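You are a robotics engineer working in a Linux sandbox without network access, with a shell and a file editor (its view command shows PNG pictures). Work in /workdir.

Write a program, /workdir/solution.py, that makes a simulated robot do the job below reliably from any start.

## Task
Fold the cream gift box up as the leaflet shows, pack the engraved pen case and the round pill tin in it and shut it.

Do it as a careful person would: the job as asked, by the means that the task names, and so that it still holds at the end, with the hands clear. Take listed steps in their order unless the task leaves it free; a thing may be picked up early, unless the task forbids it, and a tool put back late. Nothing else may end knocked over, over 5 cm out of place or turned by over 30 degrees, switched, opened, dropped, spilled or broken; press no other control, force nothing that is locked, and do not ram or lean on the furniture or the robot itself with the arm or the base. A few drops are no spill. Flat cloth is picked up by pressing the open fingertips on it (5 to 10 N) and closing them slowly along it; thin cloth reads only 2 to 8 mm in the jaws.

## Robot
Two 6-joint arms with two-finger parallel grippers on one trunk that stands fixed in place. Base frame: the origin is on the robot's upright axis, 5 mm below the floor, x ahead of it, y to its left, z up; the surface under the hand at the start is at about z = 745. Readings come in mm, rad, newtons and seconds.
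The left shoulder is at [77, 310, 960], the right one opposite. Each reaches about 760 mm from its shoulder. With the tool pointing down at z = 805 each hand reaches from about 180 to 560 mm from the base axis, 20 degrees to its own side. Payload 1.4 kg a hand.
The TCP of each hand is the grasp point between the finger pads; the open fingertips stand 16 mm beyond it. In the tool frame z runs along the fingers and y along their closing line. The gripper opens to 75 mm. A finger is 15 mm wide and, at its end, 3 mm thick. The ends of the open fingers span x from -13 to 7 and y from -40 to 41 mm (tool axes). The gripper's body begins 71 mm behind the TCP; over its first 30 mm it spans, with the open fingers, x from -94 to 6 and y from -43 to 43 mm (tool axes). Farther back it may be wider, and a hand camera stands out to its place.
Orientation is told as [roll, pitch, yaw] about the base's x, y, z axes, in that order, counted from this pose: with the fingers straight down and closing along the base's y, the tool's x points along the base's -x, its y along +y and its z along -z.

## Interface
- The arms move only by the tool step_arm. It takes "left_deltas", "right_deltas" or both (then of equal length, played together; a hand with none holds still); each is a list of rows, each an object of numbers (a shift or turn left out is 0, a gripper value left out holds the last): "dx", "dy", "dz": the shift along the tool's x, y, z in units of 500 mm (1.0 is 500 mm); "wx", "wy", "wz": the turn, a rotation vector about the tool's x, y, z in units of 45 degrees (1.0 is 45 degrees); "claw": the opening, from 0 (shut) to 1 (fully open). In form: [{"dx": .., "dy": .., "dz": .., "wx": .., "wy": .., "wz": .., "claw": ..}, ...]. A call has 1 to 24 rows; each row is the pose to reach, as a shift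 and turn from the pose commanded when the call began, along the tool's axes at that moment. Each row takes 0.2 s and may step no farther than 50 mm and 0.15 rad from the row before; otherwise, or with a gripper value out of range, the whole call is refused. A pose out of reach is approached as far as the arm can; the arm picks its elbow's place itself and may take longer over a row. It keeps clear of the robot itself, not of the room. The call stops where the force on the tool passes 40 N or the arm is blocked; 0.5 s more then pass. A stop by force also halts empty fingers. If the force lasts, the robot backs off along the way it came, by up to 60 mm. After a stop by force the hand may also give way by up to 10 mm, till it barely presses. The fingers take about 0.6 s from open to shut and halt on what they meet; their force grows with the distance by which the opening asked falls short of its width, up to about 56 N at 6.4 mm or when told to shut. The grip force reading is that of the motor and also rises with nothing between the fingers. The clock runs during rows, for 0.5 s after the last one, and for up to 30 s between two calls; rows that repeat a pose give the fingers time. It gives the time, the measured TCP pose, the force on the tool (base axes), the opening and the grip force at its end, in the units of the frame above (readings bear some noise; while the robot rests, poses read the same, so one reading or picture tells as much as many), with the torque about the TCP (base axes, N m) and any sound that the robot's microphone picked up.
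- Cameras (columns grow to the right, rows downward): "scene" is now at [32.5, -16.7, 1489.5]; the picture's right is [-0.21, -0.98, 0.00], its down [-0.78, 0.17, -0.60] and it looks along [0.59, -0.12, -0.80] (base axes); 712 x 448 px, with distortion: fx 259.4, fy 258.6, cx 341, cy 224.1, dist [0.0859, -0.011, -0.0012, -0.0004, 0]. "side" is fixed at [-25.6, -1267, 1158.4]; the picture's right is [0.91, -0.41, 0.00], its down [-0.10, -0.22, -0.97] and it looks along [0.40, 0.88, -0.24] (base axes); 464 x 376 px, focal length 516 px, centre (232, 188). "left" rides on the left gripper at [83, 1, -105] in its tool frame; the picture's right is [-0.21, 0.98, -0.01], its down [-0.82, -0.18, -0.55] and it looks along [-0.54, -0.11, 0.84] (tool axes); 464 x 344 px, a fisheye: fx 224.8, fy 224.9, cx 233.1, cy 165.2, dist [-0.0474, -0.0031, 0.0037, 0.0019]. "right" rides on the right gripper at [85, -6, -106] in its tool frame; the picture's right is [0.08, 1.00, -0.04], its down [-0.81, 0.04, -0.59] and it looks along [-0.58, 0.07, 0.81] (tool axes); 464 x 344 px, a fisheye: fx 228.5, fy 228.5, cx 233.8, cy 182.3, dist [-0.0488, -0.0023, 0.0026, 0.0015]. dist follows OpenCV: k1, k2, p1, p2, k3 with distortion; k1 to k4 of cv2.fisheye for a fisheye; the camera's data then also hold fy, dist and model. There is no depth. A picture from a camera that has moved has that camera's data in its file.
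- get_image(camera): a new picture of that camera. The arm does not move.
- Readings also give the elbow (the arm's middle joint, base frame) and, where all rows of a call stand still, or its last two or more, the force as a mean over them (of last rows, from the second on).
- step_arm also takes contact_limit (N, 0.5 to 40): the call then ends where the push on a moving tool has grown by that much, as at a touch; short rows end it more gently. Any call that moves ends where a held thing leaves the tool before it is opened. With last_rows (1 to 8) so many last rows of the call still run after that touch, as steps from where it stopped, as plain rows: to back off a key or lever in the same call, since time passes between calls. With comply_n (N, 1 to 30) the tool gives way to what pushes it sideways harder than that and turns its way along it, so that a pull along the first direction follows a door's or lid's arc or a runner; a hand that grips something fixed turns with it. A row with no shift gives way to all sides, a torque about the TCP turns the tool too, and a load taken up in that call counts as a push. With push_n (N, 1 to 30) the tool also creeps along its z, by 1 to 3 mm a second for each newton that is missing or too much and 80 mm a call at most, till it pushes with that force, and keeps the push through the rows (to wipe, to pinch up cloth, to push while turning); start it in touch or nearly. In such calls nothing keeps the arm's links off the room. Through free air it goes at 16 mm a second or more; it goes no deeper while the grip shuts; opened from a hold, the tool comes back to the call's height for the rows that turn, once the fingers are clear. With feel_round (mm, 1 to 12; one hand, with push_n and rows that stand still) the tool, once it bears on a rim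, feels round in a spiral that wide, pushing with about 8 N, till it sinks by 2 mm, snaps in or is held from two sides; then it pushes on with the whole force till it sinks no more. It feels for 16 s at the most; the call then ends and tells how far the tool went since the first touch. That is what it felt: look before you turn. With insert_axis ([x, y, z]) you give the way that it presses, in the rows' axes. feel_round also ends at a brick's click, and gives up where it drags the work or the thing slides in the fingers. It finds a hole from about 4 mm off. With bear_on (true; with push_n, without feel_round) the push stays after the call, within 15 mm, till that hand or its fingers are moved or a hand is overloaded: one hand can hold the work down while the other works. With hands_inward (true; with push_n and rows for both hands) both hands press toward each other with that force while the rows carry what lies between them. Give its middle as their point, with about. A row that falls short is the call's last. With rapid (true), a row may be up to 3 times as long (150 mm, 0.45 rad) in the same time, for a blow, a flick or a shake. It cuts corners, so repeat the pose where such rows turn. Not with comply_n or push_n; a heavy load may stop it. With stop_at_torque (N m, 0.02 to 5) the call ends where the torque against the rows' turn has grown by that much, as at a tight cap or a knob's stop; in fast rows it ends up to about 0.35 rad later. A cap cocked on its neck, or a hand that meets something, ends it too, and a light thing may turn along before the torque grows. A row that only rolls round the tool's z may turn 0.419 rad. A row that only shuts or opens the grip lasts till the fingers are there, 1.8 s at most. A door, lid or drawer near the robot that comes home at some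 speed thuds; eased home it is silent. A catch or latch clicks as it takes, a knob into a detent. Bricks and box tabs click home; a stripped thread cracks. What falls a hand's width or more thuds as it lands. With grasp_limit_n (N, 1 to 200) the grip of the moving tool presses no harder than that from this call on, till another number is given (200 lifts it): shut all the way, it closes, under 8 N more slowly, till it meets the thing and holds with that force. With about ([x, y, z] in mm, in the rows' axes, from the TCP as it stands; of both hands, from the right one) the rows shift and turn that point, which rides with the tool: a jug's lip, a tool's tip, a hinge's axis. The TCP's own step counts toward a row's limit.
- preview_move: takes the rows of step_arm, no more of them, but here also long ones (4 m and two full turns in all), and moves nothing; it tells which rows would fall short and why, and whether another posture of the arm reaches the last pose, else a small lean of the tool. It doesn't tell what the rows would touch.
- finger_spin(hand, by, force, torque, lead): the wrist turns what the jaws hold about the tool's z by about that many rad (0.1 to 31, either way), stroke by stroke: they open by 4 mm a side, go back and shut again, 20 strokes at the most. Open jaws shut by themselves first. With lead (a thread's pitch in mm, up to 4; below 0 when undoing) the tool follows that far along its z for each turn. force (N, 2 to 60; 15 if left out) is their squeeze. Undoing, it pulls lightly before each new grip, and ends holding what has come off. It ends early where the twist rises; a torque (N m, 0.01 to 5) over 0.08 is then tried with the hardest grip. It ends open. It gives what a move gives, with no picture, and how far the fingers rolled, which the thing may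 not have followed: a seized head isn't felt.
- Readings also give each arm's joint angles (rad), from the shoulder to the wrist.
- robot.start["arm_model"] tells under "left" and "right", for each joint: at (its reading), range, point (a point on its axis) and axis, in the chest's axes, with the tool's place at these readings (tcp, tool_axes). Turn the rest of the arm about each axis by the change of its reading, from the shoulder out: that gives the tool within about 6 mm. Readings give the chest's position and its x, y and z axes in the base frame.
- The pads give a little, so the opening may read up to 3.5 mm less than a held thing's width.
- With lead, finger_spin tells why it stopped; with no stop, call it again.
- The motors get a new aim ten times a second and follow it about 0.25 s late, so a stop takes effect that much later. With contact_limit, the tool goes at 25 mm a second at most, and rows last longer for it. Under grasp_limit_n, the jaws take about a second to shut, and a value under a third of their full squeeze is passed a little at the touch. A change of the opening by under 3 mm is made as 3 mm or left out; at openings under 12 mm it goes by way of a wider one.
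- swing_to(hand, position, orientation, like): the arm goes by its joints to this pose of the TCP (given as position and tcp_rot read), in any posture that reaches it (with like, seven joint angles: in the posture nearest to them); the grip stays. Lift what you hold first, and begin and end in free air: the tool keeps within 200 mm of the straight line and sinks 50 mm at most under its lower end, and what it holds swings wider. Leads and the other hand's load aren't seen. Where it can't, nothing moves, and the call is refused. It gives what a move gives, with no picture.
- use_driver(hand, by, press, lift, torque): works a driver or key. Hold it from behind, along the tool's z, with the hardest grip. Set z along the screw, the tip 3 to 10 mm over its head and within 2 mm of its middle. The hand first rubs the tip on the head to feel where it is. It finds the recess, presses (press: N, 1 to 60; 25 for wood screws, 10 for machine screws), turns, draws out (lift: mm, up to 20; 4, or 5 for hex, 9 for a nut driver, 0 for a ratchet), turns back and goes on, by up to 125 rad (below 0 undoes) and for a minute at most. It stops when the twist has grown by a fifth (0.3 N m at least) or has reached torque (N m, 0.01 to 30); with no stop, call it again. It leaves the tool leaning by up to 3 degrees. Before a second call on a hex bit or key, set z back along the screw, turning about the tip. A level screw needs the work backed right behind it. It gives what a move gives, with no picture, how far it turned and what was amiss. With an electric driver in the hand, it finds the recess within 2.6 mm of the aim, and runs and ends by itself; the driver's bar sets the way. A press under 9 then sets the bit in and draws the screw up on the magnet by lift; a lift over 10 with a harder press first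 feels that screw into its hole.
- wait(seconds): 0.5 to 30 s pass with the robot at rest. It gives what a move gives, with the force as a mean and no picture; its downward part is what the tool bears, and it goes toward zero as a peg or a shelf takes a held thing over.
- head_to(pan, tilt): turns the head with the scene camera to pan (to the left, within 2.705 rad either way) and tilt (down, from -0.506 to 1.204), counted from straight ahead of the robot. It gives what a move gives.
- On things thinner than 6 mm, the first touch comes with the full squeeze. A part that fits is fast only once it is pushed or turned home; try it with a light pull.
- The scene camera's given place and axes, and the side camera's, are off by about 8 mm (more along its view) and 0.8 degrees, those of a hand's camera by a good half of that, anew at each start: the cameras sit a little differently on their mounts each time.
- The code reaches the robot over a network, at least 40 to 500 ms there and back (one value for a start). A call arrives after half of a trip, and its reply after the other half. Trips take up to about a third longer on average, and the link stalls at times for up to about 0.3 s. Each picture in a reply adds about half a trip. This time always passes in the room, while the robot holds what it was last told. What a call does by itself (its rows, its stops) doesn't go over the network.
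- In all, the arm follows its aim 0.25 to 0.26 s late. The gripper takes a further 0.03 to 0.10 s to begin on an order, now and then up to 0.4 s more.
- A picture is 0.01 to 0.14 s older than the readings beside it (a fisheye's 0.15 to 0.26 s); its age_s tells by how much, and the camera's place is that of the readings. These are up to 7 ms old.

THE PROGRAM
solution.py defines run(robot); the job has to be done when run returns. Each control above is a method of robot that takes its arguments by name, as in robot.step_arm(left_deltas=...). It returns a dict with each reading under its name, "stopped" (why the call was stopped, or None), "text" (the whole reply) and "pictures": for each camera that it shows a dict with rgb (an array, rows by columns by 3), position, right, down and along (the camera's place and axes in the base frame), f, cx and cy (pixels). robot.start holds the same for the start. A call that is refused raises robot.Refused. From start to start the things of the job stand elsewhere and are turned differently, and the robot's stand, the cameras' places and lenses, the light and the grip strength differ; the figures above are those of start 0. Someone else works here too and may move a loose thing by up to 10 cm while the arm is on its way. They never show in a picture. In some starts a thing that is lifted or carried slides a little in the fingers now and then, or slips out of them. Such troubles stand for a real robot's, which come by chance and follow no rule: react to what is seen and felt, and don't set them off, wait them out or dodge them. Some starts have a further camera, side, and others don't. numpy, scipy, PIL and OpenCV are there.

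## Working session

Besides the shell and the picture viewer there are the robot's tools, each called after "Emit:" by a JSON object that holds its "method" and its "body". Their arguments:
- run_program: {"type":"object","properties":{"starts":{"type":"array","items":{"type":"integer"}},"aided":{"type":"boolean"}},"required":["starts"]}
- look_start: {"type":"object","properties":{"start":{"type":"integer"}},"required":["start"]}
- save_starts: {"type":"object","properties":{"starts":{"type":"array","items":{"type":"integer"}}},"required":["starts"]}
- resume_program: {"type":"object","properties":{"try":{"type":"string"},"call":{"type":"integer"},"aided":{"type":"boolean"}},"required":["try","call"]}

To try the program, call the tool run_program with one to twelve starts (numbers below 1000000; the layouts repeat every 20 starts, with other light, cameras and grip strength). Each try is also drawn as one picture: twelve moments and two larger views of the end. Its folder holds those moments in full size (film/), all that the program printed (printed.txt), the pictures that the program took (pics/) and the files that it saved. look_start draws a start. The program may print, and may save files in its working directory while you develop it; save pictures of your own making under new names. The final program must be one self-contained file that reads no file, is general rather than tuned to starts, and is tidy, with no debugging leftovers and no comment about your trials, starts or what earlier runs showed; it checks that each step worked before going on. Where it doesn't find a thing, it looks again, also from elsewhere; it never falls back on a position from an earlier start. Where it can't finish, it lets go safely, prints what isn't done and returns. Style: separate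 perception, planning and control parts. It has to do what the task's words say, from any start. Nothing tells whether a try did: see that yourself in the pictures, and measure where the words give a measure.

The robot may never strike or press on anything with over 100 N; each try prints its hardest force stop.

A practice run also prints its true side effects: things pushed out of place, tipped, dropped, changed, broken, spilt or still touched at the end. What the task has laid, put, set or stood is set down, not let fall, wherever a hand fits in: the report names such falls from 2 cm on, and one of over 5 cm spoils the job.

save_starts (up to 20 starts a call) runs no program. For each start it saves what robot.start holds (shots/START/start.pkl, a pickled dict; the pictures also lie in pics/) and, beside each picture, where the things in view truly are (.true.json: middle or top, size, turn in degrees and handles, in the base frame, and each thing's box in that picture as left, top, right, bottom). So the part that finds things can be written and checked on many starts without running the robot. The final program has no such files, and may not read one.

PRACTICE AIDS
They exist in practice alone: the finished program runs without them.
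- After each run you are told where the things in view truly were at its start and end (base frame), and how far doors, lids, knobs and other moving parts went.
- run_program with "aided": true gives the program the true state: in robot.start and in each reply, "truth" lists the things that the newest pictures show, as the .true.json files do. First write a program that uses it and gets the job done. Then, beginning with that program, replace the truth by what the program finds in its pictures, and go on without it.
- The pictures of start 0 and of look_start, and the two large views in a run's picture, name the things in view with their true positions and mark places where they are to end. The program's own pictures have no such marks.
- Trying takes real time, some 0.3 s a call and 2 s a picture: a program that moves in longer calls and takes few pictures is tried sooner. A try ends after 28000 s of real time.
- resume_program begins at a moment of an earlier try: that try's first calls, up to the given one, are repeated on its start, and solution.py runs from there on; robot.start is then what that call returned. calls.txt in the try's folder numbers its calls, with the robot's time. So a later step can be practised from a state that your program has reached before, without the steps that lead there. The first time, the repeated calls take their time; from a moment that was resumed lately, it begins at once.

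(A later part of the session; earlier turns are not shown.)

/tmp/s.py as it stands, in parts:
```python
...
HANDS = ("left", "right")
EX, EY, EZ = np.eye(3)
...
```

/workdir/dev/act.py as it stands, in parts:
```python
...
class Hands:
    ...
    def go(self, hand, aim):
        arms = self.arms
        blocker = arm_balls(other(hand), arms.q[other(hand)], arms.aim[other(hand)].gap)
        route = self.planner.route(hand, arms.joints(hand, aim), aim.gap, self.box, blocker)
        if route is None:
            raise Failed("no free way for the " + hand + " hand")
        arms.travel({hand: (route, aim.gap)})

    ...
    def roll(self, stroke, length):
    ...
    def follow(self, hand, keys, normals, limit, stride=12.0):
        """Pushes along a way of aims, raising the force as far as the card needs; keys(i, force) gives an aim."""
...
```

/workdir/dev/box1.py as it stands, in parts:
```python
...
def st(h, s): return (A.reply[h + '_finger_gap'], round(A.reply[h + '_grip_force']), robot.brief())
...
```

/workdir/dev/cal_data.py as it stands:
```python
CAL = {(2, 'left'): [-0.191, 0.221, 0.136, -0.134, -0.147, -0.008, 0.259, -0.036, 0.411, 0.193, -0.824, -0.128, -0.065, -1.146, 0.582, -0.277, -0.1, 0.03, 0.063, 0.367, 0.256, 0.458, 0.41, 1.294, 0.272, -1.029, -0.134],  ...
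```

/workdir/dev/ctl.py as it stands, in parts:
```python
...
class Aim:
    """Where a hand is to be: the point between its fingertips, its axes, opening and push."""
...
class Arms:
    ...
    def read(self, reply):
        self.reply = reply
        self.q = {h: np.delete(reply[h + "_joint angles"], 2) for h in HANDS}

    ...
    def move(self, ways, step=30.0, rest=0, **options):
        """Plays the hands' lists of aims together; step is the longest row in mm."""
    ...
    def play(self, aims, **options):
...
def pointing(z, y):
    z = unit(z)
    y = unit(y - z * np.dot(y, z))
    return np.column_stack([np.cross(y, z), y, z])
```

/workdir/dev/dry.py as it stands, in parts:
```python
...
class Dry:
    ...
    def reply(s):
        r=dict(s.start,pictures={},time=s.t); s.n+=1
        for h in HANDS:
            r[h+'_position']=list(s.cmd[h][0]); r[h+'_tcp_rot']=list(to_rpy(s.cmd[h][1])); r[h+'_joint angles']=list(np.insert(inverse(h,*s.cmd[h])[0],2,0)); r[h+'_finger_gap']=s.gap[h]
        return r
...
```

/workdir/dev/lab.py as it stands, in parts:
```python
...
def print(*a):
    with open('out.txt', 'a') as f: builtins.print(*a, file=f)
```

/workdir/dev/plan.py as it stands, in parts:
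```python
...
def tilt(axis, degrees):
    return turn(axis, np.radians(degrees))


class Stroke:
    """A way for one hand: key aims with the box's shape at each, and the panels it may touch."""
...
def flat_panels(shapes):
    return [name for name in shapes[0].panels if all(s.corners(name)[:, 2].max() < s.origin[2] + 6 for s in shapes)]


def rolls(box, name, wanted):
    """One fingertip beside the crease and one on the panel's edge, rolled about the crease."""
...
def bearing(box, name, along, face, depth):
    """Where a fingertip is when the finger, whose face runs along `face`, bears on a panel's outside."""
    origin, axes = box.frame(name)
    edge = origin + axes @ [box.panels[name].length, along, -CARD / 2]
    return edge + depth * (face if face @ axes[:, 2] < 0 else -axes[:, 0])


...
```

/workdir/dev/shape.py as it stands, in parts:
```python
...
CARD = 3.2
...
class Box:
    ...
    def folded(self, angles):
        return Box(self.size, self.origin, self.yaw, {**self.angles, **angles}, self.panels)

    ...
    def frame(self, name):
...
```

```bash
cd /workdir && cat dev/plan.py dev/act.py
```

```text
from itertools import product
ENOUGH = 25.0
READY = np.array([-0.3, 0.05, 1.25, 1.25, 1.57, 0.0])


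def other(hand):
    return HANDS[hand == "left"]


def tilt(axis, degrees):
    return turn(axis, np.radians(degrees))


class Stroke:
    """A way for one hand: key aims with the box's shape at each, and the panels it may touch."""

    def __init__(self, hand, keys, touch=(), cost=0.0, **details):
        self.hand, self.keys, self.touch, self.cost = hand, keys, touch, cost
        self.aims = [aim for aim, _ in keys]
        self.margin, self.balls = -np.inf, None
        vars(self).update(details)


class Planner:
    """Picks the ways that keep the arms within their ranges and clear of everything."""

    DECK_EDGE, DECK_MIDDLE, DECK_HALF = 170.0, 822.0, 33.0

    def __init__(self, arms):
        self.arms = arms
        self.leaflet = None
        self.things = {}

    def room(self, balls, box, touch=()):
        p, r = balls[:, :3], balls[:, 3]
        deck = np.hypot(np.maximum(p[:, 0] - self.DECK_EDGE, 0), np.maximum(abs(p[:, 2] - self.DECK_MIDDLE) - self.DECK_HALF, 0))
        gaps = {"deck": (deck - r).min() - 12}
        if self.leaflet is not None:
            origin, rot, outline = self.leaflet
            gaps["leaflet"] = (plate_distance((p - origin) @ rot, outline) - r).min() - 5
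        if box is not None:
            slack = np.where(np.arange(len(r)) < FINGERS, 10.0, 0.0) - r
            gaps["table"] = (p[:, 2] - box.origin[2] + slack)[r > 4].min() * 1.5
            for name in box.panels:
                gaps[name] = (box.distance(name, p) + slack)[FINGERS * (name in touch):].min()
        for name, thing in self.things.items():
            gaps[name] = apart(balls[FINGERS * (name in touch):], thing)
        self.why = min(gaps, key=gaps.get)
        return min(gaps.values())

    def reach(self, hand, aim):
        q, spare = self.arms.model[hand].joints(aim.tip - aim.rot @ TIP, aim.rot)
        sent = q + levers(hand, q, TIP) @ aim.push / Arms.STIFFNESS if aim.push.any() else q
        play = min((np.minimum(q, sent) - JOINT_RANGE[:, 0]).min(), (JOINT_RANGE[:, 1] - np.maximum(q, sent)).min())
        return q, sent, min((play - 0.03) * 200, (spare - 3) * 1.5)

    def rate(self, stroke, floor=0.0):
        poses, margin, shapes = [], ENOUGH, []
        for aim in stroke.aims:
            poses.append(self.reach(stroke.hand, aim))
            margin = min(margin, poses[-1][2]); stroke.why = 'reach'
            if margin < floor:
                return False
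        for (aim, box), (q, sent, _) in zip(stroke.keys, poses):
            shapes.append(arm_balls(stroke.hand, q, aim.gap))
            m = self.room(shapes[-1], box, stroke.touch)
            if m < margin: margin, stroke.why = m, self.why
            if sent is not q:
                shapes.append(arm_balls(stroke.hand, sent, aim.gap))
                m = self.room(shapes[-1], None) + 5
                if m < margin: margin, stroke.why = m, 'sent ' + self.why
            if margin < floor:
                return False
        stroke.margin, stroke.balls = margin, np.vstack(shapes)
        stroke.balls = stroke.balls[stroke.balls[:, 3] > 4]
        return True

    def ranked(self, strokes, count=1):
        best = []
        for stroke in sorted(strokes, key=lambda s: s.cost):
            floor = best[-1].margin - best[-1].cost + stroke.cost if len(best) == count else 0.0
            if floor >= ENOUGH:
                break
            if self.rate(stroke, max(floor, 0.0)):
                best = sorted(best + [stroke], key=lambda s: s.cost - s.margin)[:count]
        return best

    def pair(self, works, holds):
        best, score = None, -np.inf
        holds = self.ranked(holds, 60)
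        for work, hold in product(self.ranked(works, 25), holds):
            margin = min(work.margin, hold.margin)
            if work.hand != hold.hand and margin - work.cost - hold.cost > score:
                margin = min(margin, apart(work.balls, hold.balls) - 12)
                if margin > 0 and margin - work.cost - hold.cost > score:
                    best, score = (work, hold, margin), margin - work.cost - hold.cost
        return best

    def route(self, hand, goal, gap, box, blocker):
        """Joint angles from where the hand is to a goal, round the box and the other arm."""
        start = self.arms.joints(hand, self.arms.aim[hand])

        def clear(q):
            balls = arm_balls(hand, q, gap)
            return min(self.room(balls, box), apart(balls, blocker) - 12)

        needed = min(ENOUGH, clear(start) - 2, clear(goal) - 2)

        def free(q0, q1):
            return all(clear(q) >= needed for q in np.linspace(q0, q1, int(np.abs(q1 - q0) @ [16, 16, 12, 8, 7, 4]) + 2))

        if free(start, goal):
            return [start, goal]
        chance = np.random.default_rng(0)
        for spread in np.linspace(0.1, 0.8, 300):
            lift = np.array([0, -1.0, 0, 0, 0, 0]) * spread
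            vias = [np.clip(start + (goal - start) * share + lift + chance.normal(size=6) * spread * 0.7,
                            JOINT_RANGE[:, 0] + 0.3, JOINT_RANGE[:, 1] - 0.1) for share in np.sort(chance.random(2))]
            route = [start, *vias, goal]
            if min(map(clear, vias)) >= needed and all(map(free, route, route[1:])):
                return route
        return None


def apart(one, two):
    square = (one[:, :3] ** 2).sum(1)[:, None] + (two[:, :3] ** 2).sum(1) - 2 * one[:, :3] @ two[:, :3].T
    return (np.sqrt(np.maximum(square, 0)) - one[:, 3:] - two[:, 3]).min()


def holds(shapes, spots, force):
    """Shut fingers pressing on the blank at one of the spots (x, y in the base's axes, and a cost)."""
    box = shapes[0]
    for hand, (x, y, cost), lean, swing, spin in product(HANDS, spots, (25, 45), (0, 35), (0, 1, -1)):
        side = 1 if hand == "left" else -1
        rot = tilt(EZ, side * swing) @ tilt(EX, -side * lean) @ tilt(EZ, 90 * spin) @ TOOL_DOWN
        down = Aim(box.point("base", [x, y, CARD / 2]), rot, 0, -force * EZ)
        above = Aim(down.tip - rot[:, 2] * 30 + EZ * 30, rot)
        yield Stroke(hand, [(above, box)] + [(down, shape) for shape in shapes], flat_panels(shapes), cost)


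def flat_panels(shapes):
    return [name for name in shapes[0].panels if all(s.corners(name)[:, 2].max() < s.origin[2] + 6 for s in shapes)]


def rolls(box, name, wanted):
    """One fingertip beside the crease and one on the panel's edge, rolled about the crease."""
    panel = box.panels[name]
    origin, axes = box.folded({name: 0}).frame(name)
    half = panel.outline[:, 1].max()
    for hand, along, sign, top in product(HANDS, (0, 0.25, -0.25, 0.55, -0.55), (1, -1), range(wanted, 27, -6)):
        if name == "inner" and abs(along) > 0.1:
            continue

        def pose(angle, lift, span, gap, force=0.0, along=along, sign=sign):
            rot = axes @ tilt(EY, -angle)
            foot = origin + axes @ [-9, along * half, CARD / 2 + lift]
            return Aim(foot + rot[:, 0] * span / 2, rot @ pointing(-EZ, sign * EX), gap, -force * axes @ tilt(EY, -angle / 3)[:, 2])

        span = panel.length + 15
        keys = [(pose(-3, 30, span, span), box), (pose(-3, 0, span, span, 24), box),
                (pose(top, 0, span - 9, span - 9, 24), box.folded({name: top})),
                (pose(top - 12, 40, span + 5, span + 5), box.folded({name: top / 2}))]
        yield Stroke(hand, keys, flat_panels([box.folded({name: 0})]), abs(along) * 4 + (wanted - top) / 2, pose=pose, top=top)


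def bearing(box, name, along, face, depth):
    """Where a fingertip is when the finger, whose face runs along `face`, bears on a panel's outside."""
    origin, axes = box.frame(name)
    edge = origin + axes @ [box.panels[name].length, along, -CARD / 2]
    return edge + depth * (face if face @ axes[:, 2] < 0 else -axes[:, 0])


def wall_pushes(box, name, goal):
    """One finger hooks under a lifted panel's edge and pushes it over."""
    axes = box.folded({name: 0}).frame(name)[1]
    start = box.angles[name]
    depth = min(14.0, box.panels[name].length * np.sin(np.radians(start)) - 2.5)
    for hand, along, sign, lean, cant in product(HANDS, (20, -20, 50, -50), (1, -1), (10, 22), (0, 15, -15, 30, -30)):
        rot = axes @ tilt(EY, lean) @ tilt(EX, cant) @ pointing(-EZ, sign * EX)

        def key(angle, force, along=along, sign=sign, lean=lean, rot=rot):
            shape = box.folded({name: angle})
            tip = bearing(shape, name, along, axes @ tilt(EY, lean) @ -EZ, depth) + EZ * 6 * abs(rot[2, 0])
            jam = np.tan(np.radians(np.clip(75 - lean - angle, 0, 45)))
            return Aim(tip - rot[:, 1] * sign * 25, rot, 50, force * shape.frame(name)[1] @ [-jam, 0, 1]), shape

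        ready = key(start, 0)[0].moved(axes[:, 0] * 9)
        clear = key(0.6 * goal - 12, 0)
        keys = [(ready.moved(EZ * 35), box), (ready, box), key(55, 9), key(95, 9), key(goal, 5), clear, (clear[0].moved(EZ * 45), clear[1])]
        yield Stroke(hand, keys, flat_panels([box.folded({name: 0})]), abs(along) / 20 + abs(cant) / 10, key=key)


def pinches(box, name, grips, courses, depth):
    """Shut fingers carry a panel through a course of shapes. A grip is a point, the fingers' way and a cost."""
    for hand, sign, (point, way, cost), (shapes, extra) in product(HANDS, (1, -1), grips, courses):
        local = pointing([*way, 0], sign * EZ)

        def key(shape, gap, back=0.0, point=point, local=local):
            origin, axes = shape.frame(name)
            return Aim(origin + axes @ ([*point, 0] - local[:, 2] * back), axes @ local, gap), shape

        keys = [key(shapes[0], 26, depth + 25), key(shapes[0], 26)] + [key(s, CARD) for s in shapes[1:]] + [key(shapes[-1], 22, depth + 25)]
        yield Stroke(hand, keys, (name, box.panels[name].parent), cost + extra, key=key, shapes=shapes)


def ear_pinches(box, name):
    panel = box.panels[name]
    up = panel.axes[0, 1] * np.sign(panel.hinge[0])
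    top = (panel.outline[:, 1] * up).max()
    grips = [((panel.length - 14, up * (top - 19)), (-np.sin(slant), -up * np.cos(slant)), abs(slant) * 10) for slant in (0, 0.25, 0.5, -0.2)]
    shapes = [box.folded({panel.parent: 87, name: angle}) for angle in (box.angles[name], 45, 90, 134, 80)]
    return pinches(box, name, grips, [(shapes, 0)], 19)


class Failed(Exception):
    """A step can't be done or didn't work."""


class Hands:
    """Carries out the planned strokes."""

    def __init__(self, arms, planner):
        self.arms, self.planner = arms, planner
        self.box = None

    def go(self, hand, aim):
        arms = self.arms
        blocker = arm_balls(other(hand), arms.q[other(hand)], arms.aim[other(hand)].gap)
        route = self.planner.route(hand, arms.joints(hand, aim), aim.gap, self.box, blocker)
        if route is None:
            raise Failed("no free way for the " + hand + " hand")
        arms.travel({hand: (route, aim.gap)})

    def park(self, *hands):
        for hand in hands or HANDS:
            if np.abs(self.arms.q[hand] - READY).max() > 0.1:
                self.go(hand, self.arms.aim_at(hand, READY, self.arms.aim[hand].gap))

    def begin(self, work, hold):
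        self.go(hold.hand, hold.aims[0])
        self.go(work.hand, work.aims[0])
        self.arms.move({hold.hand: [hold.aims[1].but(push=np.zeros(3)), hold.aims[1]]}, step=10)

    def end(self, work, hold):
        self.arms.move({hold.hand: [hold.aims[1].but(push=np.zeros(3)), hold.aims[0]]}, step=15)
        self.park(work.hand, hold.hand)

    def roll(self, stroke, length):
        arms, hand, pose = self.arms, stroke.hand, stroke.pose
        gap = length + 15
        level = -np.degrees(2.9 / (length + 7))
        self.go(hand, stroke.aims[0])
        arms.move({hand: [pose(level, 0, gap, gap), pose(level, 0, gap, gap, 8)]}, step=5); o = [st(hand, stroke)]
        while arms.reply[hand + "_grip_force"] < 2 and gap > length + 5:
            gap -= 3.2
            arms.move({hand: pose(level, 0, gap, gap, 10)}); o.append(st(hand, stroke))
        span = arms.reply[hand + "_finger_gap"]
        arms.move({hand: pose(level, 0, span, gap, 24)})
        arms.play({hand: [pose(level, 0, span, length - 8, 24)]}, grasp_limit_n=15); o.append(st(hand, stroke))
        for angle in np.linspace(0, stroke.top, 4)[1:]:
            arms.move({hand: pose(angle, 0, span, length - 8, 24)}, step=4); o.append((round(angle), *st(hand, stroke)))
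        print('roll', hand, *o)
        arms.play({hand: [pose(stroke.top, 0, span, span + 6, force) for force in (18, 12, 6, 0)]}, grasp_limit_n=200)
        arms.move({hand: stroke.aims[-1]}, step=12)

    def follow(self, hand, keys, normals, limit, stride=12.0):
        """Pushes along a way of aims, raising the force as far as the card needs; keys(i, force) gives an aim."""
        arms = self.arms
        tips = np.array([keys(i, 0).tip for i in range(len(normals))])
        run = np.r_[0, np.cumsum(np.linalg.norm(np.diff(tips, axis=0), axis=1))]
        at, force, stalls, o = 0, 2.0, 0, []
        while stalls < 4 and run[-1] - run[at] > 2:
            ahead = min(np.searchsorted(run, run[at] + stride), len(run) - 1)
            arms.move({hand: [keys((at + ahead + 1) // 2, force), keys(ahead, force)]}, step=8)
            tip = arms.at(hand).tip
            felt = arms.aim[hand].push + arms.spring(hand) @ (arms.aim[hand].tip - tip)
            reached = int(np.linalg.norm(tips - tip, axis=1).argmin())
            stalls = stalls + 1 if run[reached] - run[at] < 2 else 0
            at, force = reached, float(np.clip(felt @ normals[reached], 1, limit)); o.append(f"{at}:{dbg()} f{force:.1f};")
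        print('follow', *o)
        return force

    def push_wall(self, work, name, goal):
        arms, hand = self.arms, work.hand
        angles = np.arange(self.box.angles[name], goal + 1, 2.0)
        normals = [self.box.folded({name: a}).frame(name)[1][:, 2] for a in angles]
        arms.move({hand: [work.aims[1], work.key(angles[0], 1)[0]]}, step=6)
        force = self.follow(hand, lambda i, f: work.key(angles[i], f)[0], normals, 14)
        arms.move({hand: work.key(goal, force + 1)[0]}, rest=20); show('over')
        arms.move({hand: [work.key(a, f)[0] for a, f in ((goal - 15, force / 2), (goal - 35, 0))] + work.aims[-2:]}, step=8)

    def pinch(self, work):
        arms, hand = self.arms, work.hand
        arms.move({hand: work.aims[1]}, step=8, rest=1); show('at', [hand])
        arms.move({hand: work.aims[1].but(gap=0)}, rest=1); show('pinch', [hand])
        for before, after in zip(work.shapes, work.shapes[1:]):
            arms.move({hand: [work.key(before.toward(after, share), 0)[0] for share in np.linspace(0, 1, 9)[1:]]}, step=10,
                      rest=12 * (after is work.shapes[-2])); show('turn', [hand])
        arms.move({hand: [work.key(work.shapes[-1], 22)[0]] * 3 + work.aims[-1:]}, step=10)
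```

```bash
cd /workdir && cat dev/lab.py dev/box1.py dev/e10.py
```

```text
import pickle, time
np.set_printoptions(precision=1, suppress=True, linewidth=200)
SHORT = {'lid flap':'flap','right front ear':'front ear-','left front ear':'front ear+','right back ear':'back ear-','left back ear':'back ear+','left lid wing':'wing+','right lid wing':'wing-','lid':'lid','inner wall':'inner','wall top':'top','front wall':'front','back wall':'back','left side':'side+','right side':'side-'}
class Rec:
    def __init__(s, robot):
        s.r = robot; s.start = robot.start; s.Refused = robot.Refused; s.n = 0; s.T = {}; s.f = open('log.pkl', 'wb'); s.state = lambda: None
        s.note('start', {}, robot.start)
    def note(s, name, kw, r):
        for t in r.get('truth') or []:
            k = t['name'].replace('cream gift box', '').strip(); s.T[SHORT.get(k, k)] = dict(t, n=s.n)
        pickle.dump((s.n, name, kw, r, s.state()), s.f); s.f.flush()
    def __getattr__(s, name):
        def f(**kw):
            r = getattr(s.r, name)(**kw); s.n += 1; s.note(name, kw, r); return r
        return f
    seen = {}
    def brief(s, pose=True):
        cur = {k.replace('ront ear', 'e').replace('ack ear', 'e'): round(t['now']) for k, t in s.T.items() if 'now' in t}; b = s.T.get('')
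        if b: cur['box'] = tuple(round(x) for x in (*b['centre'], (b['yaw'] + 360) % 360 - 180, b['tilt']))
        ch = {k: v for k, v in cur.items() if np.abs(np.subtract(v, s.seen.get(k, 0))).max() > 1}; s.seen.update(ch)
        return ' '.join(f'{k}={v}'.replace(' ', '') for k, v in ch.items())
import builtins
def print(*a):
    with open('out.txt', 'a') as f: builtins.print(*a, file=f)
d = np.radians
def setup(rob, s, dims, z):
    global A, P, Hn, robot, DIMS, Z
    robot = Rec(rob); A = Arms(robot); P = Planner(A); Hn = Hands(A, P); DIMS, Z = dims, z
    for h in HANDS: A.model[h].set(CAL[s, h]); A.aim[h] = A.at(h)
    robot.state = lambda: (dict(A.sent), {h: vars(A.aim[h]) for h in HANDS}, dict(A.drive))
    if 'RESUME' in globals():
        robot.f.seek(0); robot.f.truncate(); robot.note('start', {}, dict(robot.start, truth=RESUME_T))
        A.sent, aims, A.drive = pickle.loads(RESUME); A.aim = {h: Aim(**aims[h]) for h in HANDS}
    Hn.box = truebox()
def truebox():
    T = robot.T; b = T['']; y = d(b['yaw'] + 180); n = b['n']
    Pv = np.array([T[k]['pivot'] for k in ('flap', 'lid', 'back', 'front', 'top', 'inner') if k in T and T[k]['n'] == n] + [b['centre']])[:, :2]
    o = np.array(b['centre'][:2])
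    if len(Pv) > 2:
        v = np.linalg.svd(Pv - Pv.mean(0))[2][0]; v *= np.sign(v @ [-np.sin(y), np.cos(y)]); y = np.arctan2(-v[0], v[1])
    return Box(DIMS, (*o, Z), y, {k: t['now'] for k, t in T.items() if 'now' in t})
def look():
    robot.get_image(camera='scene'); Hn.box = truebox(); show('look'); return Hn.box
def felt(h):
    J = levers(h, A.q[h], TIP); w = 1 / (A.FRICTION * A.STIFFNESS)
    return np.linalg.lstsq(J * w[:, None], (A.strain(h) - A.drive[h] * A.FRICTION + A.DROOP) * A.STIFFNESS * w, rcond=None)[0]
def dbg(): return robot.brief()
def show(t='', hs=()):
    R = Hn.box.rot.T; snd = [l for l in A.reply['text'].split('\n') if 'sound' in l or 'click' in l or 'heard' in l]
    print(t, f'#{robot.n}', robot.brief(), *[f"| {h[0]} e{R@(A.at(h).tip - A.aim[h].tip)} f{R@felt(h)} g{A.reply[h+'_finger_gap']}/{A.reply[h+'_grip_force']:.0f}" for h in hs], *snd)
def st(h, s): return (A.reply[h + '_finger_gap'], round(A.reply[h + '_grip_force']), robot.brief())
def desc(*ss):
    for s in ss: print('  plan', s.hand, 'margin', round(s.margin), s.why, 'cost', round(s.cost), 'tip', (Hn.box.rot.T @ (s.aims[1].tip - Hn.box.origin)).round(), 'z', Hn.box.rot.T @ s.aims[1].rot[:, 2], 'x', Hn.box.rot.T @ s.aims[1].rot[:, 0])
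def do_roll(name, top, need):
    for k in range(3):
        b = Hn.box
        if b.angles[name] >= need: return
        s = P.ranked(rolls(b, name, top))[0]; desc(s); Hn.roll(s, b.panels[name].length); Hn.box = truebox(); Hn.park(); look()
    assert Hn.box.angles[name] >= need
def do_wall(name, spots):
    b = Hn.box; w, h, m = P.pair(wall_pushes(b, name, 135), holds([b, b.folded({name: 135})], spots, 22)); desc(w, h)
    Hn.begin(w, h); Hn.push_wall(w, name, 135); Hn.box = truebox(); Hn.end(w, h); look(); assert Hn.box.angles[name] > 60
def do_pinch(works, hs):
    w, h, m = P.pair(works, hs); desc(w, h)
    Hn.begin(w, h); Hn.pinch(w); Hn.box = truebox(); Hn.end(w, h); look()
def run(rob):
    setup(rob, 2, (196, 163, 47), 738.6); Hn.park(); b = look()
    goal = b.placed((400, 60, Z), 0)
    def T(box, h, z, F=(0, 0, 0)):
        s = 1 if h == 'left' else -1
        return Aim(box.point('base', [0, -50 + 150 * s, 1.6 + z]), tilt(EX, -s * 15) @ TOOL_DOWN, 0, F)
    for h in HANDS: Hn.go(h, T(b, h, 30))
    A.move({h: [T(b, h, 0), T(b, h, 0, -5 * EZ)] for h in HANDS}, step=8); show('down', HANDS)
    A.move({h: T(goal, h, 0, -5 * EZ) for h in HANDS}, step=6); show('drag', HANDS)
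    A.move({h: T(goal, h, 0, -5 * EZ + 3 * unit(T(goal, h, 0).tip - T(b, h, 0).tip)) for h in HANDS}, step=6); show('drag', HANDS)
    A.move({h: [A.aim[h].but(tip=A.at(h).tip, push=[0, 0, 0]), A.aim[h].but(tip=A.at(h).tip + 40 * EZ, push=[0, 0, 0])] for h in HANDS}, step=10)
    Hn.box = truebox(); Hn.park(); look()
    for n, s in (('side+', 1), ('side-', -1)):
        do_roll(n, 40, 10); do_wall(n, [(s * u, v, 0) for u in (0, -30) for v in (-35, 35)])
    for n in ('front ear+', 'front ear-', 'back ear+', 'back ear-'):
        do_pinch(ear_pinches(Hn.box, n), holds([Hn.box], [(0, -200, 0), (0, 160, 0)], 10))
    do_roll('inner', 58, 18)
```

Emit:
{"method": "run_program", "body": {"starts": [2], "aided": true}}

```text
start 2: the program crashed; ended at 113 s after 38 calls; force stops 1, the hardest at 40 N; side effects: the hand isn't clear of gift box; picture: runs/026_start2/film.png
truly, at the start (base frame, mm): cream gift box middle [381.0, 112.0, 740.0], turned -168.0 degrees; engraved pen case middle [459.0, -290.0, 749.0], turned 173.0 degrees; cream gift box inside top [381.0, 110.0, 742.0], turned -168.0 degrees; round pill tin middle [393.0, 386.0, 748.0], turned 4.0 degrees; cream gift box wall top middle [354.0, 241.0, 740.0], turned to -0.0 degrees (shut 90.0, open 0.0); cream gift box front wall middle [360.0, 215.0, 740.0], turned to -0.0 degrees (shut 90.0, open 0.0); cream gift box inner wall middle [349.0, 267.0, 740.0], turned to 0.0 degrees (shut 90.0, open 0.0); cream gift box left front ear middle [478.0, 242.0, 740.0], turned to -0.0 degrees (shut 90.0, open 0.0); cream gift box right front ear middle [240.0, 193.0, 740.0], turned to -0.0 degrees (shut 90.0, open 0.0); cream gift box left side middle [500.0, 136.0, 740.0], turned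 to 0.0 degrees (shut 90.0, open 0.0); cream gift box right side middle [262.0, 88.0, 740.0], turned to 0.0 degrees (shut 90.0, open 0.0); cream gift box back wall middle [402.0, 9.0, 740.0], turned to -0.0 degrees (shut 90.0, open 0.0); cream gift box left back ear middle [521.0, 34.0, 740.0], turned to 0.0 degrees (shut 90.0, open 0.0); cream gift box right back ear middle [283.0, -15.0, 740.0], turned to 0.0 degrees (shut 90.0, open 0.0); cream gift box lid flap middle [441.0, -182.0, 740.0], turned to 0.0 degrees (shut 90.0, open 0.0); cream gift box lid middle [422.0, -89.0, 740.0], turned to 0.0 degrees (shut 90.0, open 0.0)
truly, at the end (base frame, mm): cream gift box middle [387.0, 73.0, 740.0], turned -174.0 degrees; engraved pen case middle [459.0, -290.0, 749.0], turned 173.0 degrees; cream gift box inside top [387.0, 72.0, 742.0], turned -174.0 degrees; round pill tin middle [393.0, 386.0, 748.0], turned 4.0 degrees; cream gift box left side middle [508.0, 86.0, 744.0], turned to 9.7 degrees (shut 90.0, open 0.0); cream gift box left front ear middle [497.0, 193.0, 744.0], turned to 0.0 degrees (shut 90.0, open 0.0); cream gift box front wall middle [376.0, 178.0, 740.0], turned to 0.0 degrees (shut 90.0, open 0.0); cream gift box left back ear middle [518.0, -18.0, 744.0], turned to 0.0 degrees (shut 90.0, open 0.0); cream gift box wall top middle [374.0, 204.0, 740.0], turned to 0.0 degrees (shut 90.0, open 0.0); cream gift box inner wall middle [371.0, 231.0, 740.0], turned to -0.0 degrees (shut 90.0, open 0.0); cream gift box back wall middle [398.0, -31.0, 740.0], turned to 0.0 degrees (shut 90.0, open 0.0); cream gift box right side middle [266.0, 61.0, 740.0], turned to 0.0 degrees (shut 90.0, open 0.0); cream gift box left lid wing middle [519.0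, -122.0, 740.0], turned to 0.0 degrees (shut 90.0, open 0.0); cream gift box right front ear middle [255.0, 168.0, 740.0], turned to 0.0 degrees (shut 90.0, open 0.0); cream gift box lid middle [408.0, -131.0, 740.0], turned to -0.0 degrees (shut 90.0, open 0.0); cream gift box right back ear middle [277.0, -43.0, 740.0], turned to 0.1 degrees (shut 90.0, open 0.0)
truly, parts that move: cream gift box wall top turns from 90 (shut) to 0 (open) degrees: -0 at the start, -0 to -0 on the way, 0 at the end; cream gift box front wall turns from 90 (shut) to 0 (open) degrees: -0 at the start, -0 to -0 on the way, 0 at the end; cream gift box inner wall turns from 90 (shut) to 0 (open) degrees: 0 at the start, 0 to 0 on the way, -0 at the end; cream gift box left front ear turns from 90 (shut) to 0 (open) degrees: -0 at the start, -0 to -0 on the way, 0 at the end; cream gift box right front ear turns from 90 (shut) to 0 (open) degrees: -0 at the start, -0 to -0 on the way, 0 at the end; cream gift box left side turns from 90 (shut) to 0 (open) degrees: 0 at the start, 0 to 25.6 on the way, 9.7 at the end; cream gift box right side turns from 90 (shut) to 0 (open) degrees: 0 at the start, 0 to 0 on the way, 0 at the end; cream gift box back wall turns from 90 (shut) to 0 (open) degrees: -0 at the start, -0 to -0 on the way, 0 at the end
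Traceback (most recent call last):
  File "solution.py", line 805, in run
    do_roll(n, 40, 10); do_wall(n, [(s * u, v, 0) for u in (0, -30) for v in (-35, 35)])
    ~~~~~~~^^^^^^^^^^^
  File "solution.py", line 784, in do_roll
    s = P.ranked(rolls(b, name, top))[0]; desc(s); Hn.roll(s, b.panels[name].length); Hn.box = truebox(); Hn.park(); look()
                                                   ~~~~~~~^^^^^^^^^^^^^^^^^^^^^^^^^^
  File "solution.py", line 687, in roll
    arms.move({hand: pose(angle, 0, span, length - 8, 24)}, step=4); o.append((round(angle), *st(hand, stroke)))
    ~~~~~~~~~^^^^^^^^^^^^^^^^^^^^^^^^^^^^^^^^^^^^^^^^^^^^^^^^^^^^^^
  File "solution.py", line 388, in move
    self.play({h: a + a[-1:] * rest for h, a in aims.items()}, **options)
    ~~~~~~~~~^^^^^^^^^^^^^^^^^^^^^^^^^^^^^^^^^^^^^^^^^^^^^^^^^^^^^^^^^^^^
  File "solution.py", line 411, in play
    raise Stopped(self.reply["stopped"] or [l for l in self.reply["text"].split('\n') if 'out of reach' in l])
<run_path>.Stopped: stopped in row 6 (left hand): the force on the tool passed its limit at 40 N (the readings are from after the stop); the commanded pose is now the measured one
```

```bash
cd /workdir && bash dev/out
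```

```text
== 026_start2
look #3 box=(381,112,740,12,0)
down #6 | l e[-1.7 0.8 -2.7] f[0.2 -0.2 -4.9] g0.0/42 | r e[-3.3 0.4 -2.8] f[-0.4 -0.6 -3.3] g0.0/45
drag #7 box=(389,79,740,6,0) | l e[-15.6 16.8 -2.3] f[5.3 -6.5 -13.1] g0.0/41 | r e[1.6 6.1 -2.1] f[-1.7 -2 -1.8] g0.0/46
drag #8 box=(391,74,740,5,0) | l e[-8.5 7.2 -2 ] f[4.9 -6.5 -10.1] g0.0/41 | r e[-0.8 -0.9 -2.5] f[-2.7 -3 -2.8] g0.0/45
look #12 
 plan left margin 25 reach cost 2 tip [120 43 2] z [-0.1 0 -1 ] x [-0 1 0]
roll left (62.2, 0, '') (58.1, 0, '') (55.1, 0, '') (53, 4, '') (52.4, 16, '') (13, 51.7, 11, 'side+=18') (27, 38.1, 0, 'side+=6') (40, 37.7, 0, '')
look #28 box=(389,74,740,6,0)
 plan left margin 25 reach cost 2 tip [120 43 2] z [-0.1 0 -1 ] x [-0 1 0]
```

```bash
cd /workdir && cat dev/trace.py dev/off.py dev/dry.py dev/mont.py; python3 dev/trace.py 026_start2 2 left 13 38
```

```text
exec(open('/workdir/dev/off.py').read());exec(open('/workdir/dev/ctl.py').read())
run,s,h,n0,n1=sys.argv[1],int(sys.argv[2]),sys.argv[3],int(sys.argv[4]),int(sys.argv[5])
o,yaw=boxpose(truth0(s)); Rb=turn(EZ,yaw); M=ArmModel(h); M.set(CAL[s,h])
for n,name,kw,r,st in load(run)[n0:n1+1]:
    if 'left_position' not in r: continue
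    q=np.delete(r[h+'_joint angles'],2); e=inverse(h,*st[0][h])[0]-q; p,R=M.pose(q,np.tanh(e/.004)); aim=st[1][h]
    print(n,r['time'],'tip',Rb.T@(p+R@TIP-o),'aim',Rb.T@(aim['tip']-o),'roterr',np.degrees(Rb.T@rotvec(R@aim['rot'].T)),'strain',(e*1000).astype(int),'gap',aim['gap'],r[h+'_finger_gap'],r[h+'_grip_force'],'F',Rb.T@r[h+'_ft_force'],(Rb.T@r[h+'_torque']*100).astype(int))
import pickle,glob,json,os,sys
for f in ('kin','cam','shape'): exec(open(f'/workdir/dev/{f}.py').read())
np.set_printoptions(precision=1,suppress=True,linewidth=200)
def load(run):
    d=sorted(glob.glob(f'/workdir/runs/{run}*'))[0]; out=[]
    with open(d+'/log.pkl','rb') as f:
        while True:
            try: out.append(pickle.load(f))
            except EOFError: return out
def truth0(s):
    T={}
    for c in ['scene','left','right','side']:
        for t in json.load(open(f'/workdir/shots/{s}/pics/000_{c}.true.json'))['things']: T[t['name'].replace('cream gift box','').strip()]=t
    return T
def boxpose(T):
    P=np.array([T[k][f] for k in ('lid flap','lid','back wall','front wall','wall top','inner wall') if k in T for f in ('centre','pivot')]+[T['']['centre']])
    v=np.linalg.svd(P-P.mean(0))[2][0]; y=np.radians(T['']['yaw']+180)
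    if v@[-np.sin(y),np.cos(y),0]<0: v=-v
    return np.array([*T['']['centre'][:2],(sum(T['']['foot_top_z'])+T['']['centre'][2])/3-1.6]),np.arctan2(-v[0],v[1])
def ortho(c,o,yaw,ur,vr,sc,z=3.2):
    U,V=np.meshgrid(np.arange(ur[1],ur[0],-1/sc),np.arange(vr[1],vr[0],-1/sc),indexing='ij')
    P=np.stack([U,V,U*0+z],-1)@turn(EZ,yaw).T+o
    px=c.project(P).astype(np.float32)
    return cv2.remap(c.rgb[...,::-1].copy(),px[...,0],px[...,1],cv2.INTER_CUBIC)
exec(open('/workdir/dev/cal_data.py').read())
def truecams(run,s):
    out=[]
    for n,name,kw,r,st in load(run):
        if 'left_position' in r: last=r
        if name=='get_image':
            h=kw['camera']; c=Camera(r['pictures'][h]); c.n=n; c.hand=h
            if h in HANDS and (s,h) in CAL:
                M=ArmModel(h);M.set(CAL[s,h]); q=np.delete(last[h+'_joint angles'],2)
                p,R=M.pose(q,np.tanh((inverse(h,*st[0][h])[0]-q)/.004)); pn,Rn=forward(h,q)
                c.pos=p+R@(Rn.T@(c.pos-pn)+M.camera_shift); c.rot=R@M.camera_tilt@Rn.T@c.rot
            out.append(c)
    return out
"""Kinematic stand-in for the robot: catches crashes and unreachable rows."""
import sys,os,runpy
exec(open('/workdir/dev/off.py').read())
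class Dry:
    class Refused(Exception): pass
    def __init__(s,n):
        s.start=pickle.load(open(f'/workdir/shots/{n}/start.pkl','rb')); s.start['truth']=list(truth0(n).values())
        s.cmd={h:(np.array(s.start[h+'_position']),from_rpy(s.start[h+'_tcp_rot'])) for h in HANDS}; s.gap={h:75 for h in HANDS}; s.n=0; s.t=0
    def reply(s):
        r=dict(s.start,pictures={},time=s.t); s.n+=1
        for h in HANDS:
            r[h+'_position']=list(s.cmd[h][0]); r[h+'_tcp_rot']=list(to_rpy(s.cmd[h][1])); r[h+'_joint angles']=list(np.insert(inverse(h,*s.cmd[h])[0],2,0)); r[h+'_finger_gap']=s.gap[h]
        return r
    def step_arm(s,**kw):
        for h in HANDS:
            rows=kw.get(h+'_deltas')
            if not rows: continue
            assert 1<=len(rows)<=24; p0,R0=s.cmd[h]; bad=None; n=len(rows)
            for w in rows:
                p=p0+R0@[w.get(k,0)*500 for k in('dx','dy','dz')]; R=R0@from_rotvec(np.array([w.get(k,0) for k in('wx','wy','wz')])*np.pi/4)
                assert np.linalg.norm(p-s.cmd[h][0])<=50 and np.linalg.norm(rotvec(R.T@s.cmd[h][1]))<=.15
                if 'claw' in w: assert 0<=w['claw']<=1; s.gap[h]=75*w['claw']
                s.cmd[h]=(p,R); q,m=inverse(h,p,R)
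                if m<3 or (q<JOINT_RANGE[:,0]).any() or (q>JOINT_RANGE[:,1]).any(): bad=(np.round(q,2).tolist(),round(m))
            if bad: print('UNREACHABLE call',s.n+1,h,bad)
        s.t+=n*.2+.7
        return s.reply()
    def swing_to(s,hand,position,orientation): s.cmd[hand]=(np.array(position),from_rpy(orientation)); return s.reply()
    def get_image(s,camera): s.n+=1; return dict(stopped=None,truth=s.start['truth'],pictures={camera:s.start['pictures'][camera]})
    def wait(s,seconds): return s.reply()
    def head_to(s,pan,tilt): return s.reply()
os.makedirs('/tmp/dry',exist_ok=True); os.chdir('/tmp/dry')
if os.path.exists('out.txt'): os.remove('out.txt')
r=Dry(int(sys.argv[1])); runpy.run_path(sys.argv[2] if len(sys.argv)>2 else '/workdir/solution.py')['run'](r); print('dry ok',r.n,'calls',round(r.t),'s')
import sys,cv2,numpy as np,glob
# mont.py run cols scale names...
run,cols,sc=sys.argv[1],int(sys.argv[2]),float(sys.argv[3])
d=sorted(glob.glob(f'/workdir/runs/{run}*'))[0]
fs=[]
for n in sys.argv[4:]:
    if ':' in n:
        pat,a,b=n.split(':'); fs+=sorted(glob.glob(f'{d}/pics/*{pat}*.png'))[int(a) if a else None:int(b) if b else None]
    else: fs+=sorted(glob.glob(f'{d}/pics/{n}*.png'))
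ims=[]
for f in fs:
    im=cv2.imread(f)
    if 'left' in f or 'right' in f: im=im[::-1,::-1]
    if 'scene' in f: im=cv2.resize(im[100:358,170:518],(464,344),interpolation=cv2.INTER_CUBIC)
    if 'side' in f: im=cv2.resize(im[100:300,60:330],(464,344),interpolation=cv2.INTER_CUBIC)
    im=cv2.resize(im,None,fx=sc,fy=sc,interpolation=cv2.INTER_CUBIC)
    cv2.putText(im,f.split('/')[-1][:-4],(3,14),0,0.5,(0,255,255),1);ims.append(im)
while len(ims)%cols: ims.append(ims[0]*0)
cv2.imwrite('/tmp/a.png',np.vstack([np.hstack(ims[i:i+cols]) for i in range(0,len(ims),cols)]))
13 45.0 tip [149.9  28.4  92.2] aim [126.   -9.1  31.4] roterr [-3.4 -4.5 14.4] strain [  3  23 -20   3  -2  -8] gap 62.0 62.6 0.0 F [-6.5  3.7  0.2] [0 2 5]
14 47.0 tip [126.6 -11.8  32. ] aim [126.   -9.1  31.4] roterr [-0.7 -0.2 -0.1] strain [  4  19 -17   3  -2  -7] gap 62.0 62.6 0.1 F [-3.6  2.1  1.5] [5 0 3]
15 50.2 tip [122.  -11.5  -1.9] aim [126.   -9.1   1.4] roterr [-0.1  0.5 -0.4] strain [  0  56  21 -10 -28  -7] gap 62.0 62.2 0.1 F [-0.4 -0.6  7.5] [  3 -18   5]
16 52.0 tip [123.7 -11.8  -1.4] aim [124.4  -8.9   1.5] roterr [-0.3  0.2 -0.5] strain [  2  34  42 -12 -35   2] gap 58.8 58.1 0.0 F [ 5.9 -4.2  7.7] [  0 -18  -4]
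17 53.3 tip [124.  -11.2  -1.4] aim [122.8  -8.8   1.6] roterr [-0.3 -0.1 -0.4] strain [  4  34  41  -6 -37   9] gap 55.599999999999994 55.1 0.1 F [ 6.3 -3.5  7.9] [12 22 -4]
18 55.0 tip [123.5 -11.2  -1.4] aim [121.2  -8.6   1.7] roterr [-0.6 -0.2 -0.4] strain [  5  35  41  -2 -34  13] gap 52.39999999999999 53.0 4.1 F [ 6.9 -2.9  7.8] [ 3 21  1]
19 57.4 tip [122.1 -10.7  -4.2] aim [121.5  -8.6   1.6] roterr [-0.5  0.1 -0.4] strain [  4 122  61  -5 -76   9] gap 52.39999999999999 53.0 4.3 F [ 0.9  0.1 20.8] [ 4 31  3]
20 63.4 tip [121.8 -10.5  -4.4] aim [121.5  -8.6   1.6] roterr [-0.4  0.2 -0.4] strain [  4 121  62  -7 -76   9] gap 39.0 52.4 15.9 F [-0.2  0.7 20.8] [ 7 31  2]
21 66.1 tip [120.5  -9.8   2.3] aim [120.9  -8.5   9.2] roterr [-1.2  1.2 -0.6] strain [  8 105  75   9 -81  38] gap 39.0 51.7 11.0 F [ 3.4 -2.7 20.9] [22 73 -5]
22 68.4 tip [115.3 -11.9   6.7] aim [118.8  -8.3  15. ] roterr [-1.3  0.9 -0.6] strain [  -1  101   58   42 -116   41] gap 39.0 38.1 0.0 F [-1.5 -1.4 21.7] [ 9 40 -5]
23 70.8 tip [112.5 -10.6  10. ] aim [115.4  -8.   20.1] roterr [-1.8  1.1 -0.7] strain [  -1   90   46   71 -135   32] gap 39.0 37.7 0.1 F [-2.8  2.1 20.3] [ 1 34  1]
24 72.5 tip [119.3  -9.1  22.7] aim [115.4  -8.   20.1] roterr [-0.3 -1.6 -0.1] strain [  4 -15  -1  30  -1   1] gap 59.0 58.8 0.1 F [ 1.7 -1.2 -2.4] [-6 -1 -4]
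25 74.4 tip [123.9  -9.2  56.1] aim [124.6  -8.9  58.8] roterr [-0.1  0.2  0.1] strain [ -5 -12 -12  11  -6  -3] gap 67.0 67.0 0.1 F [-2.4  1.1 -2. ] [ -4 -10   6]
26 80.3 tip [128.8 238.4 315.4] aim [ 79.6 284.6 370.2] roterr [  8.8   2.3 -17.4] strain [ -3 -15  -4   6  -4   7] gap 67.0 67.0 0.1 F [-1.4 -0.5 -3.3] [ 8 -7 -3]
27 82.8 tip [ 79.5 285.1 372.6] aim [ 79.6 284.6 370.2] roterr [-0.  -0.3  0.2] strain [ -3 -12  -4   4  -9   6] gap 67.0 67.0 0.1 F [ 3.8 -0.3  0.3] [ 9  3 -5]
29 89.7 tip [143.3  19.3  77.3] aim [123.9  -8.2  31.4] roterr [-2.5 -3.4 11.2] strain [  2  14 -10  -2  -3  -9] gap 62.0 62.2 0.1 F [-9.8  6.6 -0.4] [3 0 7]
30 91.5 tip [123.3 -12.   32.2] aim [123.9  -8.2  31.4] roterr [-0.3 -0.2 -0.1] strain [  0  12  -3  -7  -6 -11] gap 62.0 62.2 0.0 F [-4.7  2.7 -0.8] [2 0 4]
31 95.0 tip [120.8 -11.4  -1.8] aim [123.9  -8.3   1.4] roterr [-0.3  0.5 -0.2] strain [  1  53  28 -11 -24  -9] gap 62.0 61.9 0.1 F [ 4.4 -4.4  8.9] [  0 -24   2]
32 96.7 tip [121.6 -11.8  -1.4] aim [122.4  -8.1   1.5] roterr [-0.6 -0.  -0.3] strain [  2  40  30   0 -32   0] gap 58.8 58.8 0.1 F [ 4.7 -2.9  7.8] [  2 -20   1]
33 98.0 tip [122.4 -11.5  -1.4] aim [120.8  -7.9   1.6] roterr [-0.6 -0.2 -0.2] strain [  4  32  47  -7 -34   7] gap 55.599999999999994 56.1 0.5 F [ 7.3 -4.2  6.4] [ 2 12 -3]
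34 99.7 tip [120.6 -10.3  -2.3] aim [119.2  -7.8   1.7] roterr [-0.6  0.  -0.2] strain [  5  30  45  -7 -32  10] gap 52.39999999999999 53.4 3.3 F [ 5.6 -3.5  8.2] [ 9 15 -1]
35 102.3 tip [119.3 -12.3  -4. ] aim [119.7  -7.8   1.6] roterr [-0.8  0.  -0.4] strain [  1 132  49   4 -72   5] gap 52.39999999999999 53.4 2.8 F [ 1.3  1.  21.4] [13 41 -1]
36 108.4 tip [119.1 -10.4  -4.7] aim [119.7  -7.8   1.6] roterr [-0.6  0.4 -0.2] strain [  3 125  59  -6 -72   5] gap 39.0 53.0 15.3 F [-0.1  1.1 19.1] [17 31  4]
37 111.0 tip [119.  -11.3   4. ] aim [119.   -7.7   9.2] roterr [-1.6  0.7 -0.8] strain [  5 112  65  23 -80  39] gap 39.0 52.0 9.3 F [ 1.9 -0.9 21.2] [ 9 66 -3]
38 113.1 tip [125.9 -11.7  12.5] aim [116.9  -7.5  15. ] roterr [-1.7  2.5 -0.4] strain [ 21  81 138 -29 -86  55] gap 39.0 42.5 0.1 F [0.4 0.1 0.1] [ 3 -7  5]
```

```bash
cd /workdir && python3 - <<'E'
import re
p=open('dev/plan.py').read()
a=p.index('def rolls('); b=p.index('def bearing(')
p=p[:a]+'''def rolls(box, name, wanted):
    """One fingertip on a flat panel beside its crease and one against its edge roll it up."""
    panel = box.panels[name]
    origin, axes = box.folded({name: 0}).frame(name)
    half = panel.outline[:, 1].max()
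    for hand, along, sign, top in product(HANDS, (0, 0.25, -0.25, 0.55, -0.55), (1, -1), range(wanted, 27, -6)):
        if name == "inner" and abs(along) > 0.1:
            continue

        def pose(angle, lift, span, gap, force=0.0, along=along, sign=sign):
            rot = axes @ tilt(EY, -angle)
            foot = origin + rot @ [7, along * half, CARD / 2] + EZ * lift
            return Aim(foot + rot[:, 0] * span / 2, rot @ pointing(-EZ, sign * EX), gap, -force * EZ)

        span = panel.length
        keys = [(pose(-4, 30, span, span), box), (pose(-4, 0, span, span, 20), box),
                (pose(top, 0, span - 7, span - 7, 16), box.folded({name: top})),
                (pose(top - 12, 40, span + 10, span + 10), box.folded({name: top / 2}))]
        yield Stroke(hand, keys, flat_panels([box.folded({name: 0})]), abs(along) * 4 + (wanted - top) / 2, pose=pose, top=top)


'''+p[b:]
open('dev/plan.py','w').write(p)
p=open('dev/act.py').read()
a=p.index('    def roll('); b=p.index('    def follow(')
p=p[:a]+'''    def roll(self, stroke, length):
        arms, hand, pose = self.arms, stroke.hand, stroke.pose
        gap = length
        level = -np.degrees(2.9 / (length - 6))
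        self.go(hand, stroke.aims[0])
        arms.move({hand: [pose(level, 0, gap, gap), pose(level, 0, gap, gap, 8)]}, step=5); o = [st(hand, stroke)]
        while (arms.reply[hand + "_grip_force"] < 2 or arms.reply[hand + "_finger_gap"] > length - 4) and gap > length - 12:
            gap -= 3.2
            arms.move({hand: pose(level, 0, gap, gap, 10)}); o.append(st(hand, stroke))
        span = arms.reply[hand + "_finger_gap"]
        arms.move({hand: pose(level, 0, span, gap, 21)})
        arms.play({hand: [pose(level, 0, span, span - 10, 21)]}, grasp_limit_n=13); o.append(st(hand, stroke))
        for angle in np.linspace(0, stroke.top, 4)[1:]:
            arms.move({hand: pose(angle, 0, span, span - 10, 21 - angle / 8)}, step=4); o.append((round(angle), *st(hand, stroke)))
        print('roll', hand, *o)
        arms.move({hand: pose(stroke.top * 0.6, 0, span, span - 10, 10)}, step=6)
        arms.play({hand: [pose(stroke.top * 0.6, 0, span + 8, span + 8, force) for force in (6, 3, 0)]}, grasp_limit_n=200)
        arms.move({hand: stroke.aims[-1]}, step=12)

'''+p[b:]
open('dev/act.py','w').write(p)
E
bash dev/mk e10; python3 dev/dry.py 2 2>&1 | tail -3
```

```text
    assert Hn.box.angles[name] >= need
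           ^^^^^^^^^^^^^^^^^^^^^^^^^^^
AssertionError
```

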